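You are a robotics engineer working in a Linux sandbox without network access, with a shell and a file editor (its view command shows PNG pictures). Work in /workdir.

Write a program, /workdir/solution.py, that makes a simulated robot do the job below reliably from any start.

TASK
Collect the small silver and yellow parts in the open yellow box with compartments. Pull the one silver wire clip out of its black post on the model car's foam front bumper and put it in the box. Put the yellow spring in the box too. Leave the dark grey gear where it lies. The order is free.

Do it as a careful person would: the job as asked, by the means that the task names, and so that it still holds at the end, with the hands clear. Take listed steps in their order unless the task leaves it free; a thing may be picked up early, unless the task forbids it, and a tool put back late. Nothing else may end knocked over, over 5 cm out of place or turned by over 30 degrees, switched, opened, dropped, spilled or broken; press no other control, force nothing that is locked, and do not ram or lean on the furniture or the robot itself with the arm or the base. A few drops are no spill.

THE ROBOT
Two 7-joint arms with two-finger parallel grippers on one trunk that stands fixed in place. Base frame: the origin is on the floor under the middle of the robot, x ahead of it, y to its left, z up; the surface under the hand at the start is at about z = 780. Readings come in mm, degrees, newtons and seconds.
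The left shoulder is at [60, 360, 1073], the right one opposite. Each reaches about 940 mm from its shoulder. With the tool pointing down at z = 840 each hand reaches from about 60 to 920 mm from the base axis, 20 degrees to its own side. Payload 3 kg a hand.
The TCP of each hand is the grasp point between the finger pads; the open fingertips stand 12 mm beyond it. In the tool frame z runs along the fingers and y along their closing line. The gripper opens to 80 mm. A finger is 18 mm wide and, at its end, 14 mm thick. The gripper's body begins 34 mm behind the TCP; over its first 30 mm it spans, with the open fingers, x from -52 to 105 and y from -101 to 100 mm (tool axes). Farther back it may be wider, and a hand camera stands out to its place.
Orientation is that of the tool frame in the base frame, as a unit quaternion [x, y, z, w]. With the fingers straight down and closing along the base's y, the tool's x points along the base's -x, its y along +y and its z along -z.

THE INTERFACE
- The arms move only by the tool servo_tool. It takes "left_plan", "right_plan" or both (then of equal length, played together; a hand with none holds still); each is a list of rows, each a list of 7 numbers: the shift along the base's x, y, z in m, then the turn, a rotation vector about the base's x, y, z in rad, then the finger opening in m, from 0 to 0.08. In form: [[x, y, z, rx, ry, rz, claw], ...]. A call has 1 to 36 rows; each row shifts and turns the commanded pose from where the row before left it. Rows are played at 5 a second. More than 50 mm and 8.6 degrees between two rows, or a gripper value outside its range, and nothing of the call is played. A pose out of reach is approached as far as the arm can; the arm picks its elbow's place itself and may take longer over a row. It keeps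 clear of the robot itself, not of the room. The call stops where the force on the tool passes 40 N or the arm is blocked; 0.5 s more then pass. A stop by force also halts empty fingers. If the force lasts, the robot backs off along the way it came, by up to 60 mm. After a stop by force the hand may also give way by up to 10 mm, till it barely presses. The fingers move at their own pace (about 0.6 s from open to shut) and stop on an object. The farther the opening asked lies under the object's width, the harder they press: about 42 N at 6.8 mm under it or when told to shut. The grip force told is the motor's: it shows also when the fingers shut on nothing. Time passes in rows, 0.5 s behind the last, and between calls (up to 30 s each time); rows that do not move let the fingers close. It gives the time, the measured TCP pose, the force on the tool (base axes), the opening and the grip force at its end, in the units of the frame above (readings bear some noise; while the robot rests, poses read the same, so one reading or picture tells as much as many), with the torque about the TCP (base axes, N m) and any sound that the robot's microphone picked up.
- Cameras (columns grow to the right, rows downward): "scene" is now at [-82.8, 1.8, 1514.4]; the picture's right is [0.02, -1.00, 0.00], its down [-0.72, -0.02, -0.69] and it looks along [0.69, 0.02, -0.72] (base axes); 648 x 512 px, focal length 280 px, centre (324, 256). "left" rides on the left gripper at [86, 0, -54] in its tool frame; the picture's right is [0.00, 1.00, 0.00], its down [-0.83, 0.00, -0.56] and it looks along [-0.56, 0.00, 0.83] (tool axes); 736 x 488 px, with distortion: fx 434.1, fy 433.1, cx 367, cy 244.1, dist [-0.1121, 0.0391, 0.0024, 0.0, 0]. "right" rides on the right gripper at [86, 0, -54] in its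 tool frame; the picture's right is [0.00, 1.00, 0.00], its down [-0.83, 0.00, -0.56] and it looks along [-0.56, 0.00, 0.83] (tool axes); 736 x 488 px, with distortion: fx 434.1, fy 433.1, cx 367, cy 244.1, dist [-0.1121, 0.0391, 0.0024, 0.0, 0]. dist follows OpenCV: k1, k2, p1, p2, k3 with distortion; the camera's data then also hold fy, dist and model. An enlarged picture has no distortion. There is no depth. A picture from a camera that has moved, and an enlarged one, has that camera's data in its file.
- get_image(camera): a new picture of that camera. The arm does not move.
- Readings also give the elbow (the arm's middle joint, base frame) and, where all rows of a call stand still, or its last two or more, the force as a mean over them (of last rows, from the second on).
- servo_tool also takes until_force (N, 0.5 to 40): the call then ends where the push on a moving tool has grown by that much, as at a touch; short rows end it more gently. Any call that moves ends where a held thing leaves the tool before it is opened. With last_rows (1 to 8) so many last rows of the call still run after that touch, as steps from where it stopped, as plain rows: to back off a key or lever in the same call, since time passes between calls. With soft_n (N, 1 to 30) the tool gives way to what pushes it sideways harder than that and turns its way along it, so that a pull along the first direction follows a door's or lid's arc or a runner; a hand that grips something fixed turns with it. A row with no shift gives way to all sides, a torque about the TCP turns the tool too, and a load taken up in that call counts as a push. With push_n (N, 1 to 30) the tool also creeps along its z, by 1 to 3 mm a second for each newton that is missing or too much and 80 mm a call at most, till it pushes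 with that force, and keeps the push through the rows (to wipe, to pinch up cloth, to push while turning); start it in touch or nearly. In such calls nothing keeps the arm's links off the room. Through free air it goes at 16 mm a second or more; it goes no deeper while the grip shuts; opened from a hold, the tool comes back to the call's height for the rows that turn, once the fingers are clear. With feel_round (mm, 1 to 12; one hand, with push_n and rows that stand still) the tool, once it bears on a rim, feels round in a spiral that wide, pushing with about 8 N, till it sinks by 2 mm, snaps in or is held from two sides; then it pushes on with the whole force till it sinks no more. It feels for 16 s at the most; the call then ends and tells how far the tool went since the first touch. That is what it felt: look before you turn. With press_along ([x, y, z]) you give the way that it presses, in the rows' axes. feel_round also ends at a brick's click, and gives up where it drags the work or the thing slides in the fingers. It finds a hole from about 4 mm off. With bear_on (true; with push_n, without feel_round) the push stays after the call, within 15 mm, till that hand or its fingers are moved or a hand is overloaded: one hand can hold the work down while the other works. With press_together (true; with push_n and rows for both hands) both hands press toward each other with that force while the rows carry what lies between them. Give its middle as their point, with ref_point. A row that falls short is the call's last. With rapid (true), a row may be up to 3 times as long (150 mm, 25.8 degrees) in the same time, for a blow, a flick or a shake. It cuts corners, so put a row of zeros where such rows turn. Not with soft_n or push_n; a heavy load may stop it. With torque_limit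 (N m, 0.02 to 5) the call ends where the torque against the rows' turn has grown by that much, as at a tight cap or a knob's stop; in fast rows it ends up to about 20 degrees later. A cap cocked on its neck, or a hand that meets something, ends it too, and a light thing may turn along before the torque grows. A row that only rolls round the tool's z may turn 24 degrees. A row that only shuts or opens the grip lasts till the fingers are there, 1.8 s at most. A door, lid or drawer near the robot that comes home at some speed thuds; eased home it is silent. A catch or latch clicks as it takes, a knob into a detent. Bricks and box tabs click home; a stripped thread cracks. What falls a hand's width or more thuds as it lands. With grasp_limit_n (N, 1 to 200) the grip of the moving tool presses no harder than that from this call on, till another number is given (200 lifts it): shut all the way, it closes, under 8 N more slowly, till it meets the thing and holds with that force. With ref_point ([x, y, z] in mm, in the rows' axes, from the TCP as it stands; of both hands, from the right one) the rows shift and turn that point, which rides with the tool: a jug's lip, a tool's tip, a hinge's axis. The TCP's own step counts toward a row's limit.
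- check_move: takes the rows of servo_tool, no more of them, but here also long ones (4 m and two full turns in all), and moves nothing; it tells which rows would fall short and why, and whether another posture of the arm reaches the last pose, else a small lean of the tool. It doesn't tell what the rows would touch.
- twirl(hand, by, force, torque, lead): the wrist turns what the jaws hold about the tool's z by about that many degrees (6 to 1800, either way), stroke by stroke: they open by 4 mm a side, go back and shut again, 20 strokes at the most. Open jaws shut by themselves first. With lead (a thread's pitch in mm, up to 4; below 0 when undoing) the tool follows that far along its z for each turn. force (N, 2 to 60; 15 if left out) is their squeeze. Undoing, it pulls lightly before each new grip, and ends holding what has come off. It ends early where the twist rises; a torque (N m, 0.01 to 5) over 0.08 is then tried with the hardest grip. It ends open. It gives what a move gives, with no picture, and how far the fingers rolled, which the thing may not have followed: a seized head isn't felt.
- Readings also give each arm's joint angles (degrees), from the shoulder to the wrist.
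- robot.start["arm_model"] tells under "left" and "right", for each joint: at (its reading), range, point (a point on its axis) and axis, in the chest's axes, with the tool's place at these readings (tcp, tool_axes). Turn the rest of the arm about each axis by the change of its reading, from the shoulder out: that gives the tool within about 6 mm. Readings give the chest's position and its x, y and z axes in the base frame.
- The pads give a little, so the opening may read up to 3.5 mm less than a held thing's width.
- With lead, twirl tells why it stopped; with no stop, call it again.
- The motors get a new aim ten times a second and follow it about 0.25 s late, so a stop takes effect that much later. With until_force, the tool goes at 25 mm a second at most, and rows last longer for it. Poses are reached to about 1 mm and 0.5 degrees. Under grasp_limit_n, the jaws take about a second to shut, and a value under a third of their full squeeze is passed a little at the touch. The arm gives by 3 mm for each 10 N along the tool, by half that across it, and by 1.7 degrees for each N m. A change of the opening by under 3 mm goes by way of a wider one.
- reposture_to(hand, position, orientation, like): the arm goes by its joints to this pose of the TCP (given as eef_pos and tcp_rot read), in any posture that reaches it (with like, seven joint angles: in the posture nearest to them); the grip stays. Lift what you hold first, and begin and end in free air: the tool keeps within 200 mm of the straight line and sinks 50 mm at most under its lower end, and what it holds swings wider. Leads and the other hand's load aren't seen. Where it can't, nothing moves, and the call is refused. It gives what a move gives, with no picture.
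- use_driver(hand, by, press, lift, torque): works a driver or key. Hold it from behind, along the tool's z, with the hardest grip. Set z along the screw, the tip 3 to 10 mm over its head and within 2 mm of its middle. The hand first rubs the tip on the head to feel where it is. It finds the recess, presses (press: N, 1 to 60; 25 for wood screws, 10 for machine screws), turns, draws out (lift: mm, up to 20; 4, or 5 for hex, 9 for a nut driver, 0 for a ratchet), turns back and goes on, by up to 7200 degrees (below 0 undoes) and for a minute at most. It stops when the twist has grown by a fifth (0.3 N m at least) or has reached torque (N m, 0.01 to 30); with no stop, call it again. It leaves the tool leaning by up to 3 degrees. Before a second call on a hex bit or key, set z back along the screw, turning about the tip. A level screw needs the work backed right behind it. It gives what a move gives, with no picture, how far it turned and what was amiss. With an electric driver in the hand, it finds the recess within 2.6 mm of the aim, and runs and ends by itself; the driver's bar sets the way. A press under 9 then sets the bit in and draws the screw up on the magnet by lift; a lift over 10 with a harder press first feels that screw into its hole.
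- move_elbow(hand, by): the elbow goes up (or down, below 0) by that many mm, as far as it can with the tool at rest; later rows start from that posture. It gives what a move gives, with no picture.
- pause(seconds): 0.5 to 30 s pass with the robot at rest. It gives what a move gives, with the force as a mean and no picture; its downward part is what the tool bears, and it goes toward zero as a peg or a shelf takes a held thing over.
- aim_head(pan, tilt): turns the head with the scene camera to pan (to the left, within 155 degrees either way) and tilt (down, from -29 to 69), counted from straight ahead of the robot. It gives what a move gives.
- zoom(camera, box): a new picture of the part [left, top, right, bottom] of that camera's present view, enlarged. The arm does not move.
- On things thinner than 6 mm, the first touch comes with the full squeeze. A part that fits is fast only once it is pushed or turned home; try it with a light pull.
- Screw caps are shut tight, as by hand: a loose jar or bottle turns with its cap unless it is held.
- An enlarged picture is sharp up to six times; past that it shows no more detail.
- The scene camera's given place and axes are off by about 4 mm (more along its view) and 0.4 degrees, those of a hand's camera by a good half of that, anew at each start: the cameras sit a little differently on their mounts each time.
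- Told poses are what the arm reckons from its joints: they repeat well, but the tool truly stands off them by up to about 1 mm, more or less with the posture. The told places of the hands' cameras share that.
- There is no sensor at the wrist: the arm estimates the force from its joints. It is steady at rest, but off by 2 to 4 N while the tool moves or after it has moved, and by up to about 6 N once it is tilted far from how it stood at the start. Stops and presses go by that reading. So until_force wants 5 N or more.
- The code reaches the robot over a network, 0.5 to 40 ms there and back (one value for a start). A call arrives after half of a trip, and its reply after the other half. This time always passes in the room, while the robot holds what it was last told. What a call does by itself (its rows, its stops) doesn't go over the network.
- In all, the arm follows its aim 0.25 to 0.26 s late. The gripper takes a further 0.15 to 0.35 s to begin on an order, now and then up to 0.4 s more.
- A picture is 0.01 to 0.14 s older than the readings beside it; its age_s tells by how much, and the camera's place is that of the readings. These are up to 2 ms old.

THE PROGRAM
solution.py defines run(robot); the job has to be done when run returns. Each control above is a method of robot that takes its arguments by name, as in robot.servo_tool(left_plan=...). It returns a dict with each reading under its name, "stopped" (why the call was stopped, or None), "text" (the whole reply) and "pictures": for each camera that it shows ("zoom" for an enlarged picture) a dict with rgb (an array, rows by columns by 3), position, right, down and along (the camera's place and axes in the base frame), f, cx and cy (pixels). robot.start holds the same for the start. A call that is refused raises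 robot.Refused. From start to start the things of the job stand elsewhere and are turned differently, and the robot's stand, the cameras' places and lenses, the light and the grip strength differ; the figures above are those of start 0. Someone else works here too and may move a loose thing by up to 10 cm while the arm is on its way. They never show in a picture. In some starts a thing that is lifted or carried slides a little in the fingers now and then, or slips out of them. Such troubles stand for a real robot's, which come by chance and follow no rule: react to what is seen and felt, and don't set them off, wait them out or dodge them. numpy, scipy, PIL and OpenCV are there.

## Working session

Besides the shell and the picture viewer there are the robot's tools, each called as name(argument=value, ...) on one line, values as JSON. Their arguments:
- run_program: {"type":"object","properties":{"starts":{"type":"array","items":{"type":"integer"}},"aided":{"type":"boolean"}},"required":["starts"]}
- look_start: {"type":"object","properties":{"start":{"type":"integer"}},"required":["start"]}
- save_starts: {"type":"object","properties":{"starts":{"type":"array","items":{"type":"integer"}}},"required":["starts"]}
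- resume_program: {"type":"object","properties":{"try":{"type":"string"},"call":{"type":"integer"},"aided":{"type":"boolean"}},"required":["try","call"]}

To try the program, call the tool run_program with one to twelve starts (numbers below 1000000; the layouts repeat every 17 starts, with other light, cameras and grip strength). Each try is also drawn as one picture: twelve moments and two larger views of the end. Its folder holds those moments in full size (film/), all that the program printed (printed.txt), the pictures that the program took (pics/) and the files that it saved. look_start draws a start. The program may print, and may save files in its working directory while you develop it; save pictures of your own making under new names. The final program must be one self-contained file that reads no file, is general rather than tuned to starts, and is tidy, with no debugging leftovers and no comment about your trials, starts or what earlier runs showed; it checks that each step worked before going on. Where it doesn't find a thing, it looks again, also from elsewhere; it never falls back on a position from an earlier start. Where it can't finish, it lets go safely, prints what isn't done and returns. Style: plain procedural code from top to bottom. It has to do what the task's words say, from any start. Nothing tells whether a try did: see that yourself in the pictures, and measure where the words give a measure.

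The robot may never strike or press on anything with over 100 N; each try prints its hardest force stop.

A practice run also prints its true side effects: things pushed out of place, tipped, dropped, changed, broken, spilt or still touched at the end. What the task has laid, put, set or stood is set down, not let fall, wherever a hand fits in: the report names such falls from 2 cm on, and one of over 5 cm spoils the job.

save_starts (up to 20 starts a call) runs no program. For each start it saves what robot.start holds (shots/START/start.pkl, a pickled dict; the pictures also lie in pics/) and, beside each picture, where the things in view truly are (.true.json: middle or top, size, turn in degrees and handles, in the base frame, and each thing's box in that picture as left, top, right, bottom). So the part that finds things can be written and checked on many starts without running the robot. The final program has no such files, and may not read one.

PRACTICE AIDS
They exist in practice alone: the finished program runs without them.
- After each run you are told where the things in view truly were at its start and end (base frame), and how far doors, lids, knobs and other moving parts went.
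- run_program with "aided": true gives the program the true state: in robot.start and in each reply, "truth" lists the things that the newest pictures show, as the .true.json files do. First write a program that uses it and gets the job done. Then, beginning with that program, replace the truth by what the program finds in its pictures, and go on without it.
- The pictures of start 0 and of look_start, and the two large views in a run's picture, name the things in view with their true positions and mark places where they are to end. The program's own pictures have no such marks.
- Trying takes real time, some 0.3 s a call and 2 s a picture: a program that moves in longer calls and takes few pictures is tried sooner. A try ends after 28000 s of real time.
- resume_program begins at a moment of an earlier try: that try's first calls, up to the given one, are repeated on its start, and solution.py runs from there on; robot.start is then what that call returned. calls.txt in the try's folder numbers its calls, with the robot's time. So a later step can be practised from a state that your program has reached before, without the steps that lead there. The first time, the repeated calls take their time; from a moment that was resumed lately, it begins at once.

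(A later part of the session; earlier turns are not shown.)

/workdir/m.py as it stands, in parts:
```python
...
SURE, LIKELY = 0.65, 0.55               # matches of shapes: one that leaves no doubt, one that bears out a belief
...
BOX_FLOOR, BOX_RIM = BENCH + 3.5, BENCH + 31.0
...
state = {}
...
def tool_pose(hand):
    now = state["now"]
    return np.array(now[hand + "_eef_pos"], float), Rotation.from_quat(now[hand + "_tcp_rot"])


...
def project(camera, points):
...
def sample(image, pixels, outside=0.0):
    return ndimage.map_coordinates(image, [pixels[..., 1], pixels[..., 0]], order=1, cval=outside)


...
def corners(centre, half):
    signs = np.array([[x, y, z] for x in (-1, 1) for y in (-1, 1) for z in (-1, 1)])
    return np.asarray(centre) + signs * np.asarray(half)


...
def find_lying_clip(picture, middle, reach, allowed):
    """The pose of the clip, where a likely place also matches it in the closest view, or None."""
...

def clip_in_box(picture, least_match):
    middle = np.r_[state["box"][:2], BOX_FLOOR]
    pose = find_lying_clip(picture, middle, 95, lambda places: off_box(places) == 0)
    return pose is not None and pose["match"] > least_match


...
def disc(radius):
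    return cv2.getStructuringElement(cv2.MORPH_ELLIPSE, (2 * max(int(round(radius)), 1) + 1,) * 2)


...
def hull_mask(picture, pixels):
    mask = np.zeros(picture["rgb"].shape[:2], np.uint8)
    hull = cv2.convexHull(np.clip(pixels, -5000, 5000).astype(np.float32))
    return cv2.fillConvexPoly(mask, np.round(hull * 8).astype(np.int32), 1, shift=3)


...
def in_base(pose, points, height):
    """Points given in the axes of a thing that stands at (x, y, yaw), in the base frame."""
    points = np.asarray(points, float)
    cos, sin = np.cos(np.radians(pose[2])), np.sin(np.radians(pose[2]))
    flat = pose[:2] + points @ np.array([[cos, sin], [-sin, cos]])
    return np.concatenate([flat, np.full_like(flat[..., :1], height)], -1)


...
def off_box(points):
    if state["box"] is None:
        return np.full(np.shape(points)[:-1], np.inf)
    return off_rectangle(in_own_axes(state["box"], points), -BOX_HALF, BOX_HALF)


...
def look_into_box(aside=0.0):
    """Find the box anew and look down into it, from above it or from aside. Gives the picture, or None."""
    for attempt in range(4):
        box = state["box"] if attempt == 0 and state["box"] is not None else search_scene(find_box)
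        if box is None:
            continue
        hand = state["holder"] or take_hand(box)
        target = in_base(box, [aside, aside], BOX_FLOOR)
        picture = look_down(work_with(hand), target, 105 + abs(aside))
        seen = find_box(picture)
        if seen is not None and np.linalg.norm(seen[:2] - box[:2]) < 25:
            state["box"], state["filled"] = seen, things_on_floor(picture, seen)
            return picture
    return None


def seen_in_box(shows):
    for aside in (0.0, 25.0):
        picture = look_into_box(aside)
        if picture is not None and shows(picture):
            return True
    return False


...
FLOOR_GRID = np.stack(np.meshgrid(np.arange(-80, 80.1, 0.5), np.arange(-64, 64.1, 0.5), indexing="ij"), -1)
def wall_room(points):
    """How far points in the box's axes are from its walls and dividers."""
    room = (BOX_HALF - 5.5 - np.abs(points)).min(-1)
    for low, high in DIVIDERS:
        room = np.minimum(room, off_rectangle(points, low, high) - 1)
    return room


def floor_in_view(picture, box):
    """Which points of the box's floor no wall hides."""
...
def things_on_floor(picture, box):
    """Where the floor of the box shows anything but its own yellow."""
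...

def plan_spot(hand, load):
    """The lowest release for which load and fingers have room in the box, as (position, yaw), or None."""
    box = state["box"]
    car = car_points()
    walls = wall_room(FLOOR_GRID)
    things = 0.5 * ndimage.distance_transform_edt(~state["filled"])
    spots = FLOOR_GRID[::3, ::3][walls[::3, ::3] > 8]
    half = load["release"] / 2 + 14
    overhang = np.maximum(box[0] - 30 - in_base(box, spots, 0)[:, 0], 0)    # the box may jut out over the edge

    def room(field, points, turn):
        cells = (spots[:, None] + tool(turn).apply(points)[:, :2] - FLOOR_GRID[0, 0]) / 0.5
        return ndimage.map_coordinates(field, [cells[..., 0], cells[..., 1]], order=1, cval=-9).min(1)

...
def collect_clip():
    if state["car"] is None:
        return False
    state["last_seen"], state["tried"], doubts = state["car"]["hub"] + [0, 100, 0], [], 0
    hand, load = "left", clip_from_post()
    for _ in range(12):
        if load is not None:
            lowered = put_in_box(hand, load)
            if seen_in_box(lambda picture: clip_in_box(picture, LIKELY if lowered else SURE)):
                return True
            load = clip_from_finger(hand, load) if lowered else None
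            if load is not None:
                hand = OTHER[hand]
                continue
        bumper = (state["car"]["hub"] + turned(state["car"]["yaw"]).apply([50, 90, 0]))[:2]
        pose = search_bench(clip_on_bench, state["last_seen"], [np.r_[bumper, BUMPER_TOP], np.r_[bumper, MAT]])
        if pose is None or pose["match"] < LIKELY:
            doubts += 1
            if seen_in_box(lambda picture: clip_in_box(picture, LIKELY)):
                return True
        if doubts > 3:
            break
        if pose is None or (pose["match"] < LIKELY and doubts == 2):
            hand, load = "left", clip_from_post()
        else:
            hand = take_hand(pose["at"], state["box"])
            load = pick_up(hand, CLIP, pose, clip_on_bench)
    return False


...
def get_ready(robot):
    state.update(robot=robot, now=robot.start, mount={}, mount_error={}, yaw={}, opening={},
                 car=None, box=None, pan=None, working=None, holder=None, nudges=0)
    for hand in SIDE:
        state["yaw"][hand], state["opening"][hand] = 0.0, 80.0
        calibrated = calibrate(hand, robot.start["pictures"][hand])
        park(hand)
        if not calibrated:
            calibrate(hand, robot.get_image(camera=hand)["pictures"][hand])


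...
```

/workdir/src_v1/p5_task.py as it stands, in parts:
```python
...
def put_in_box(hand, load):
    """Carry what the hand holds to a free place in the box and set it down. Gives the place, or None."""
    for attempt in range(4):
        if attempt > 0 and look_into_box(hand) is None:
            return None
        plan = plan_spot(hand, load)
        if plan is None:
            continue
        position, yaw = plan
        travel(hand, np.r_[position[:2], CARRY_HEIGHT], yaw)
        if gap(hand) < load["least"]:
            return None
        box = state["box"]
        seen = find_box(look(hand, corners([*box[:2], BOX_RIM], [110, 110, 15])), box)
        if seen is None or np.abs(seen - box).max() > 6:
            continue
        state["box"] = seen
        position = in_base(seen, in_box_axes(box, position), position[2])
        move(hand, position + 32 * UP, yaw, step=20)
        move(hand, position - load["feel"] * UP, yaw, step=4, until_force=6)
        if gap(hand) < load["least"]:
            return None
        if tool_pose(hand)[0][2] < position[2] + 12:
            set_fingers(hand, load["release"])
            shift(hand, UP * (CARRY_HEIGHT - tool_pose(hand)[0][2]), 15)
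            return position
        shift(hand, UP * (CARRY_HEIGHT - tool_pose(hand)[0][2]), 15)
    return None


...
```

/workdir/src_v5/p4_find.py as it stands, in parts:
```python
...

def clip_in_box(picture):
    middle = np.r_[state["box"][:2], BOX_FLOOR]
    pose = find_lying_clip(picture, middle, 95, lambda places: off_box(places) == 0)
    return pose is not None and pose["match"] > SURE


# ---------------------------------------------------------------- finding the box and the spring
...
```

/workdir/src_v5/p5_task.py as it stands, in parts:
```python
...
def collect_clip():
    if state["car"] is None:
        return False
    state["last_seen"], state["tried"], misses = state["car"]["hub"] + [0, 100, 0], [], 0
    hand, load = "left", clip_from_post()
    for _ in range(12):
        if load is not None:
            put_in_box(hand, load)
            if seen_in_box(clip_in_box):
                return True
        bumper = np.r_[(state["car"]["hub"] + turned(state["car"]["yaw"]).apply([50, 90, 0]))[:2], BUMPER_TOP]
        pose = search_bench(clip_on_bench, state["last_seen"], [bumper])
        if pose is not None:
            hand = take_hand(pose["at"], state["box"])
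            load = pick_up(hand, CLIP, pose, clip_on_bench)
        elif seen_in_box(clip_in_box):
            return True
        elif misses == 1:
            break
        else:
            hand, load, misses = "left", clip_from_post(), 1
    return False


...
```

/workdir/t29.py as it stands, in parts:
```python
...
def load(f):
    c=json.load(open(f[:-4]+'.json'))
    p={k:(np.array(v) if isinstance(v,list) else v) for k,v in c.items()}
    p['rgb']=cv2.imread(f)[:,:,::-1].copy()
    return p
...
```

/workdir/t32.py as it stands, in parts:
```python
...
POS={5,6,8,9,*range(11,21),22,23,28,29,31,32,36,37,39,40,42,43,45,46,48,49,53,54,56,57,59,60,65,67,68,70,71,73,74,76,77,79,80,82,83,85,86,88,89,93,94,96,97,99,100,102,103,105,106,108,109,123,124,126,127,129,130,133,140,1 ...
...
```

```bash
cd /workdir && cat > t33.py <<'E'
import pickle, sys, cv2, numpy as np, m
from t29 import load
from multiprocessing import Pool
R=pickle.load(open('v/boxset.pkl','rb'))
def one(i):
    x=R[i]; p=load(x['f']); b=x['box']
    px=m.project(p,m.in_base(b,m.FLOOR_GRID,m.BOX_FLOOR+2))
    rgb=np.stack([m.sample(c,px) for c in p['rgb'].astype(np.float32).transpose(2,0,1)],-1).astype(np.float16)
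    return rgb, m.floor_in_view(p,b), m.things_on_floor(p,b)
if __name__=='__main__':
    with Pool(2) as P: O=P.map(one,range(len(R)))
    pickle.dump(O,open('v/boxfloors.pkl','wb'))
E
OMP_NUM_THREADS=1 python3 t33.py; cat > t34.py <<'E'
import pickle, cv2, numpy as np, m
from t32 import POS,R
F=pickle.load(open('v/boxfloors.pkl','rb'))
room=m.wall_room(m.FLOOR_GRID)
first={}
for i,x in enumerate(R): first.setdefault(x['f'].split('/')[1],i)
def pale(i,r,thr,lum):
    rgb,seen,things=F[i]; rgb=rgb.astype(np.float32)
    g=cv2.blur(rgb[...,1],(15,15))+10
    b=cv2.morphologyEx(np.ascontiguousarray(rgb[...,2]),cv2.MORPH_TOPHAT,m.disc(r))/g
    l=cv2.morphologyEx(rgb.mean(2),cv2.MORPH_TOPHAT,m.disc(r))/g
    return (b>thr)&(l>lum)&seen&(room>2)
SPR={i for i,x in enumerate(R) if i+1==len(R) or R[i+1]['f'].split('/')[1]!=x['f'].split('/')[1]}
for r in (3,5):
  for thr,lum in ((0.15,0),(0.2,0),(0.3,0),(0.15,0.1),(0.2,0.1),(0.2,0.15)):
    neg=[];pos=[];raw=[]
    for i,x in enumerate(R):
        j=first[x['f'].split('/')[1]]
        if i==j: raw.append(pale(i,r,thr,lum).sum()/4); continue
        if j in POS or i in (157,182): continue
        before=cv2.dilate((pale(j,r,thr,lum)|F[j][2]).astype(np.uint8),m.disc(6))>0
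        a=(pale(i,r,thr,lum)&~before).sum()/4
        (pos if i in POS else neg).append((float(a),i))
    print(r,thr,lum,'neg',sorted(neg)[-4:],'pos',sorted(pos)[:7],'raw screws',np.round(np.percentile(raw,[50,100])))
E
python3 t34.py
```

```text
3 0.15 0 neg [(13.5, 138), (21.5, 27), (61.0, 119), (123.75, 3)] pos [(25.0, 13), (27.5, 18), (32.0, 12), (32.0, 19), (34.75, 16), (35.75, 15), (36.0, 59)] raw screws [157. 218.]
3 0.2 0 neg [(3.75, 138), (9.5, 27), (29.75, 119), (97.25, 3)] pos [(21.0, 18), (21.5, 13), (25.25, 15), (27.75, 59), (28.0, 12), (28.0, 19), (30.0, 16)] raw screws [129. 170.]
3 0.3 0 neg [(0.0, 191), (0.0, 198), (0.5, 119), (41.75, 3)] pos [(17.25, 13), (17.25, 18), (18.0, 15), (20.0, 59), (20.75, 19), (21.5, 12), (22.75, 16)] raw screws [ 88. 137.]
3 0.15 0.1 neg [(11.5, 138), (17.25, 27), (61.0, 119), (119.25, 3)] pos [(21.75, 13), (25.25, 18), (27.75, 12), (29.0, 16), (29.75, 19), (32.0, 11), (33.25, 59)] raw screws [126. 182.]
3 0.2 0.1 neg [(3.75, 138), (9.5, 27), (29.75, 119), (96.5, 3)] pos [(20.25, 13), (21.0, 18), (25.25, 15), (26.75, 12), (26.75, 59), (27.0, 16), (27.5, 19)] raw screws [117. 164.]
3 0.2 0.15 neg [(1.5, 27), (3.5, 138), (29.75, 119), (93.75, 3)] pos [(19.25, 13), (20.5, 18), (22.75, 19), (23.25, 16), (24.0, 12), (24.0, 15), (24.25, 59)] raw screws [ 99. 154.]
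5 0.15 0 neg [(43.0, 138), (44.5, 143), (69.75, 119), (154.0, 3)] pos [(29.25, 13), (36.5, 12), (37.5, 19), (39.0, 16), (39.25, 18), (41.75, 11), (42.75, 15)] raw screws [229. 406.]
5 0.2 0 neg [(28.0, 27), (39.0, 119), (39.0, 138), (115.0, 3)] pos [(25.75, 13), (33.75, 12), (34.0, 19), (34.5, 18), (35.75, 59), (38.0, 11), (38.0, 16)] raw screws [176. 284.]
5 0.3 0 neg [(6.5, 27), (7.5, 92), (30.5, 138), (59.25, 3)] pos [(18.5, 13), (21.75, 18), (22.0, 15), (23.75, 12), (24.5, 19), (24.75, 59), (26.0, 16)] raw screws [125. 166.]
5 0.15 0.1 neg [(32.0, 143), (39.5, 138), (69.75, 119), (142.25, 3)] pos [(22.5, 13), (29.5, 12), (31.0, 16), (32.5, 18), (32.5, 19), (33.0, 11), (34.0, 14)] raw screws [176. 312.]
5 0.2 0.1 neg [(27.5, 27), (37.25, 138), (39.0, 119), (113.5, 3)] pos [(23.25, 13), (30.5, 12), (31.75, 11), (32.5, 18), (32.5, 59), (32.75, 19), (35.0, 16)] raw screws [152. 262.]
5 0.2 0.15 neg [(27.5, 27), (32.25, 138), (39.0, 119), (111.0, 3)] pos [(21.5, 13), (26.25, 19), (26.75, 12), (27.0, 11), (27.5, 59), (30.25, 16), (31.0, 18)] raw screws [122. 186.]
```

```bash
cd /workdir && cat > t35.py <<'E'
import pickle, cv2, numpy as np, m
from t32 import POS,R
F=pickle.load(open('v/boxfloors.pkl','rb'))
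room=m.wall_room(m.FLOOR_GRID)
first={}
for i,x in enumerate(R): first.setdefault(x['f'].split('/')[1],i)
def pale(i,r,thr):
    rgb,seen,things=F[i]; rgb=rgb.astype(np.float32)
    g=cv2.blur(rgb[...,1],(15,15))+10
    b=cv2.morphologyEx(np.ascontiguousarray(rgb[...,2]),cv2.MORPH_TOPHAT,m.disc(r))/g
    return (b>thr)&seen&(room>2)
last={i for i,x in enumerate(R) if i+1==len(R) or R[i+1]['f'].split('/')[1]!=x['f'].split('/')[1]}
far=lambda a,d: cv2.dilate(a.astype(np.uint8),m.disc(d))==0
rng=np.random.default_rng(0)
for thr in (0.25,0.3):
 for mode in ('pale','pale+seen','things','things+seen'):
  for d in (6,):
    neg=[];pos=[];mov=[]
    for i,x in enumerate(R):
        j=first[x['f'].split('/')[1]]
        if i==j or j in POS or i in (157,182,3,119): continue
        def score(a,b,ta,tb):
            both=(F[i][1]&F[j][1]) if 'seen' in mode else True
            A,B=(a|ta,b|tb) if 'things' in mode else (a,b)
            return ((a&far(B,d)&both).sum()-(b&far(A,d)&both).sum())/4
        a,b=pale(i,3,thr),pale(j,3,thr)
        (pos if i in POS else neg).append((float(score(a,b,F[i][2],F[j][2])),i))
        if i not in POS:
            for k in range(6):
                c=np.array([(33,-11),(58,-8),(-28,-29),(-56,31),(51,51),(-5,54)][k]); reg=np.linalg.norm(m.FLOOR_GRID-c,axis=-1)<13
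                sh=(0,-20) if k in (0,1,4,5) else (20,0)
                mv=lambda z:(z&~reg)|np.roll(z&reg,sh,(0,1))
                mov.append((float(score(mv(a),b,mv(F[i][2]),F[j][2])),i))
    print(thr,mode,'neg',sorted(neg)[-3:],'moved',np.percentile([v for v,_ in mov],[50,90,99,100]),'pos',sorted(pos)[:6], [v for v,i in pos if 199<=i<=205])
E
python3 t35.py
```

```text
0.25 pale neg [(9.25, 62), (9.5, 2), (11.0, 1)] moved [-0.25    9.     20.8875 22.75  ] pos [(-1.5, 167), (24.75, 18), (26.25, 13), (27.0, 15), (29.0, 129), (31.25, 96)] [44.25, 47.25, 48.5, 53.75, 45.5, 47.5, 48.0]
0.25 pale+seen neg [(9.25, 62), (9.5, 2), (11.0, 1)] moved [-0.25    9.     20.8875 22.75  ] pos [(-1.5, 167), (24.75, 18), (26.25, 13), (27.0, 15), (29.0, 129), (31.25, 96)] [44.25, 47.25, 48.5, 53.75, 45.5, 47.5, 48.0]
0.25 things neg [(0.0, 191), (0.0, 198), (1.0, 138)] moved [ 0.5    7.375 13.775 23.25 ] pos [(18.75, 13), (19.25, 18), (20.5, 15), (23.75, 19), (23.75, 59), (24.5, 12)] [42.0, 39.0, 42.5, 42.75, 39.25, 37.5, 39.75]
0.25 things+seen neg [(0.0, 191), (0.0, 198), (1.0, 138)] moved [ 0.5    7.375 13.775 23.25 ] pos [(18.75, 13), (19.25, 18), (20.5, 15), (23.75, 19), (23.75, 59), (24.5, 12)] [42.0, 39.0, 42.5, 42.75, 39.25, 37.5, 39.75]
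0.3 pale neg [(6.75, 62), (8.0, 1), (11.0, 2)] moved [-0.75  7.   18.75 20.  ] pos [(-5.0, 167), (16.0, 96), (19.0, 18), (20.25, 15), (21.75, 13), (22.0, 170)] [40.5, 43.75, 45.0, 50.5, 44.25, 43.25, 44.25]
0.3 pale+seen neg [(6.75, 62), (8.0, 1), (11.0, 2)] moved [-0.5    7.375 18.75  20.   ] pos [(-5.0, 167), (16.0, 96), (19.0, 18), (20.25, 15), (21.75, 13), (22.0, 170)] [40.5, 43.75, 45.0, 50.5, 44.25, 43.25, 44.25]
0.3 things neg [(0.0, 190), (0.0, 191), (0.0, 198)] moved [ 0.25    6.5    12.8875 19.    ] pos [(17.25, 13), (17.25, 18), (18.0, 15), (20.0, 59), (20.75, 19), (21.5, 12)] [38.5, 33.75, 37.25, 36.75, 32.25, 31.5, 33.75]
0.3 things+seen neg [(0.0, 190), (0.0, 191), (0.0, 198)] moved [ 0.25    6.625  12.8875 19.    ] pos [(17.25, 13), (17.25, 18), (18.0, 15), (20.0, 59), (20.75, 19), (21.5, 12)] [38.5, 33.75, 37.25, 36.75, 32.25, 31.5, 33.75]
```

```bash
cd /workdir && python3 - <<'E'
def sub(path, old, new):
    s=open(path).read(); assert s.count(old)==1,(path,old,s.count(old)); open(path,'w').write(s.replace(old,new))
sub('src/p4_find.py','''def clip_in_box(picture, least_match):
    middle = np.r_[state["box"][:2], BOX_FLOOR]
    pose = find_lying_clip(picture, middle, 95, lambda places: off_box(places) == 0)
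    return pose is not None and pose["match"] > least_match
''','''def clip_in_box(picture):
    """Whether the box shows the clip's shape, or as much new metal as it shows when it stands on edge."""
    middle = np.r_[state["box"][:2], BOX_FLOOR]
    pose = find_lying_clip(picture, middle, 95, lambda places: off_box(places) == 0)
    return (pose is not None and pose["match"] > SURE) or metal_gained(state["first_floor"], state["floor"]) > 15
''')
sub('src/p5_task.py','''            state["box"], state["filled"] = seen, things_on_floor(picture, seen)
''','''            state["box"] = seen
            state["floor"] = {"things": things_on_floor(picture, seen), "metal": metal_on_floor(picture, seen)}
            state.setdefault("first_floor", state["floor"])
''')
sub('src/p5_task.py','''def plan_spot(hand, load):
''','''def metal_on_floor(picture, box):
    """Where the floor of the box shows thin, pale lines that cannot belong to a part at the fingertips."""
    pixels = project(picture, in_base(box, FLOOR_GRID, BOX_FLOOR + 2))
    _, green, blue = [sample(channel, pixels) for channel in picture["rgb"].astype(np.float32).transpose(2, 0, 1)]
    pale = cv2.morphologyEx(blue, cv2.MORPH_TOPHAT, disc(3)) > 0.3 * (cv2.blur(green, (15, 15)) + 10)
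    position, rotation = tool_pose(picture["camera"])
    at_fingers = hull_mask(picture, project(picture, position + rotation.apply(corners([0, 0, 10], [30, 14, 2]))))
    return pale & floor_in_view(picture, box) & (wall_room(FLOOR_GRID) > 2) & (sample(at_fingers, pixels) == 0)


def metal_gained(before, now):
    """How many square mm of metal have come onto the floor of the box. What has only shifted cancels out."""
    came, went = [one["metal"] & (cv2.dilate((other["metal"] | other["things"]).astype(np.uint8), disc(6)) == 0)
                  for one, other in ((now, before), (before, now))]
    return (came.sum() - went.sum()) / 4


def plan_spot(hand, load):
''')
sub('src/p5_task.py','~state["filled"]','~state["floor"]["things"]')
sub('src/p5_task.py','''            if seen_in_box(lambda picture: clip_in_box(picture, LIKELY if lowered else SURE)):
''','''            if seen_in_box(clip_in_box):
''')
sub('src/p5_task.py','''            if seen_in_box(lambda picture: clip_in_box(picture, LIKELY)):
''','''            if seen_in_box(clip_in_box):
''')
sub('src/p5_task.py','''    state.update(robot=robot, now=robot.start,''','''    state.clear()
    state.update(robot=robot, now=robot.start,''')
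E
grep -n "filled\|LIKELY" src/*.py shim.py; ./build.sh final; awk 'length>120' m.py | wc -l; cp final_v9.py solution.py
cat > t36.py <<'E'
import pickle, numpy as np, m
from scipy.spatial.transform import Rotation
from t29 import load
from t32 import POS,R,O
from multiprocessing import Pool
M=np.array([[0,1,0],[-0.83,0,-0.56],[-0.56,0,0.83]])
def floor(i):
    p=load(R[i]['f']); p['camera']='left'
    rot=Rotation.from_matrix(np.array([p['right'],p['down'],p['along']]).T@M)
    m.state['now']={'left_eef_pos':p['position']-rot.apply([86,0,-54]),'left_tcp_rot':rot.as_quat()}
    return {'things':m.things_on_floor(p,R[i]['box']),'metal':m.metal_on_floor(p,R[i]['box'])}
if __name__=='__main__':
    with Pool(2) as P: F=P.map(floor,range(len(R)))
    first={}
    for i,x in enumerate(R): first.setdefault(x['f'].split('/')[1],i)
    neg=[];pos=[]
    for i,x in enumerate(R):
        j=first[x['f'].split('/')[1]]
        if i==j or i in (3,119,157,182): continue
        (pos if i in POS else neg).append((float(m.metal_gained(F[j],F[i])),i,O[i]['flat'][0][0]))
    print(len(neg),sorted(neg)[-4:]); print(len(pos),sorted(pos)[:14]); print([p for p in pos if 199<=p[1]<=205])
E
OMP_NUM_THREADS=1 python3 t36.py
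```

```text
src/p1_head.py:43:SURE, LIKELY = 0.65, 0.55               # matches of shapes: one that leaves no doubt, one that bears out a belief
src/p5_task.py:582:        if pose is None or pose["match"] < LIKELY:
src/p5_task.py:588:        if pose is None or (pose["match"] < LIKELY and doubts == 2):
0
41 [(0.0, 177, 0.42), (0.0, 190, 0.46), (0.0, 191, 0.53), (0.0, 198, 0.5)]
122 [(0.0, 15, 0.71), (0.0, 18, 0.56), (6.5, 126, 0.9), (12.5, 59, 0.64), (17.25, 13, 0.68), (17.75, 65, 0.86), (20.75, 19, 0.61), (21.5, 12, 0.58), (22.75, 16, 0.54), (23.75, 11, 0.64), (24.25, 14, 0.66), (25.0, 170, 0.83), (26.25, 17, 0.57), (26.75, 129, 0.68)]
[(38.5, 199, 0.43), (33.75, 200, 0.57), (37.25, 201, 0.51), (36.75, 202, 0.5), (32.25, 203, 0.48), (31.5, 204, 0.51), (33.5, 205, 0.53)]
```

```bash
cd /workdir && sed -i 's/one that bears out a belief/one that is worth acting on/' src/p1_head.py && ./build.sh final && cp -r src src_v10 && cp solution.py final_v10.py && awk 'length>120' solution.py | wc -l && python3 - <<'E'
import ast,re
s=open('/workdir/solution.py').read(); t=ast.parse(s)
names=[n.name for n in t.body if isinstance(n,ast.FunctionDef)]+[x.id for n in t.body if isinstance(n,ast.Assign) for tg in n.targets for x in ast.walk(tg) if isinstance(x,ast.Name)]
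print('unused:',[n for n in names if len(re.findall(r'\b'+n+r'\b',s))<2 and n!='run'])
print('suspect:',re.findall(r'open\(|truth|pickle|imwrite|start \d|trial',s), len(s.splitlines()))
E
md5sum solution.py
```

```text
0
unused: []
suspect: [] 1311
4defa0448207b5321e582742b9ca4238  solution.py
```

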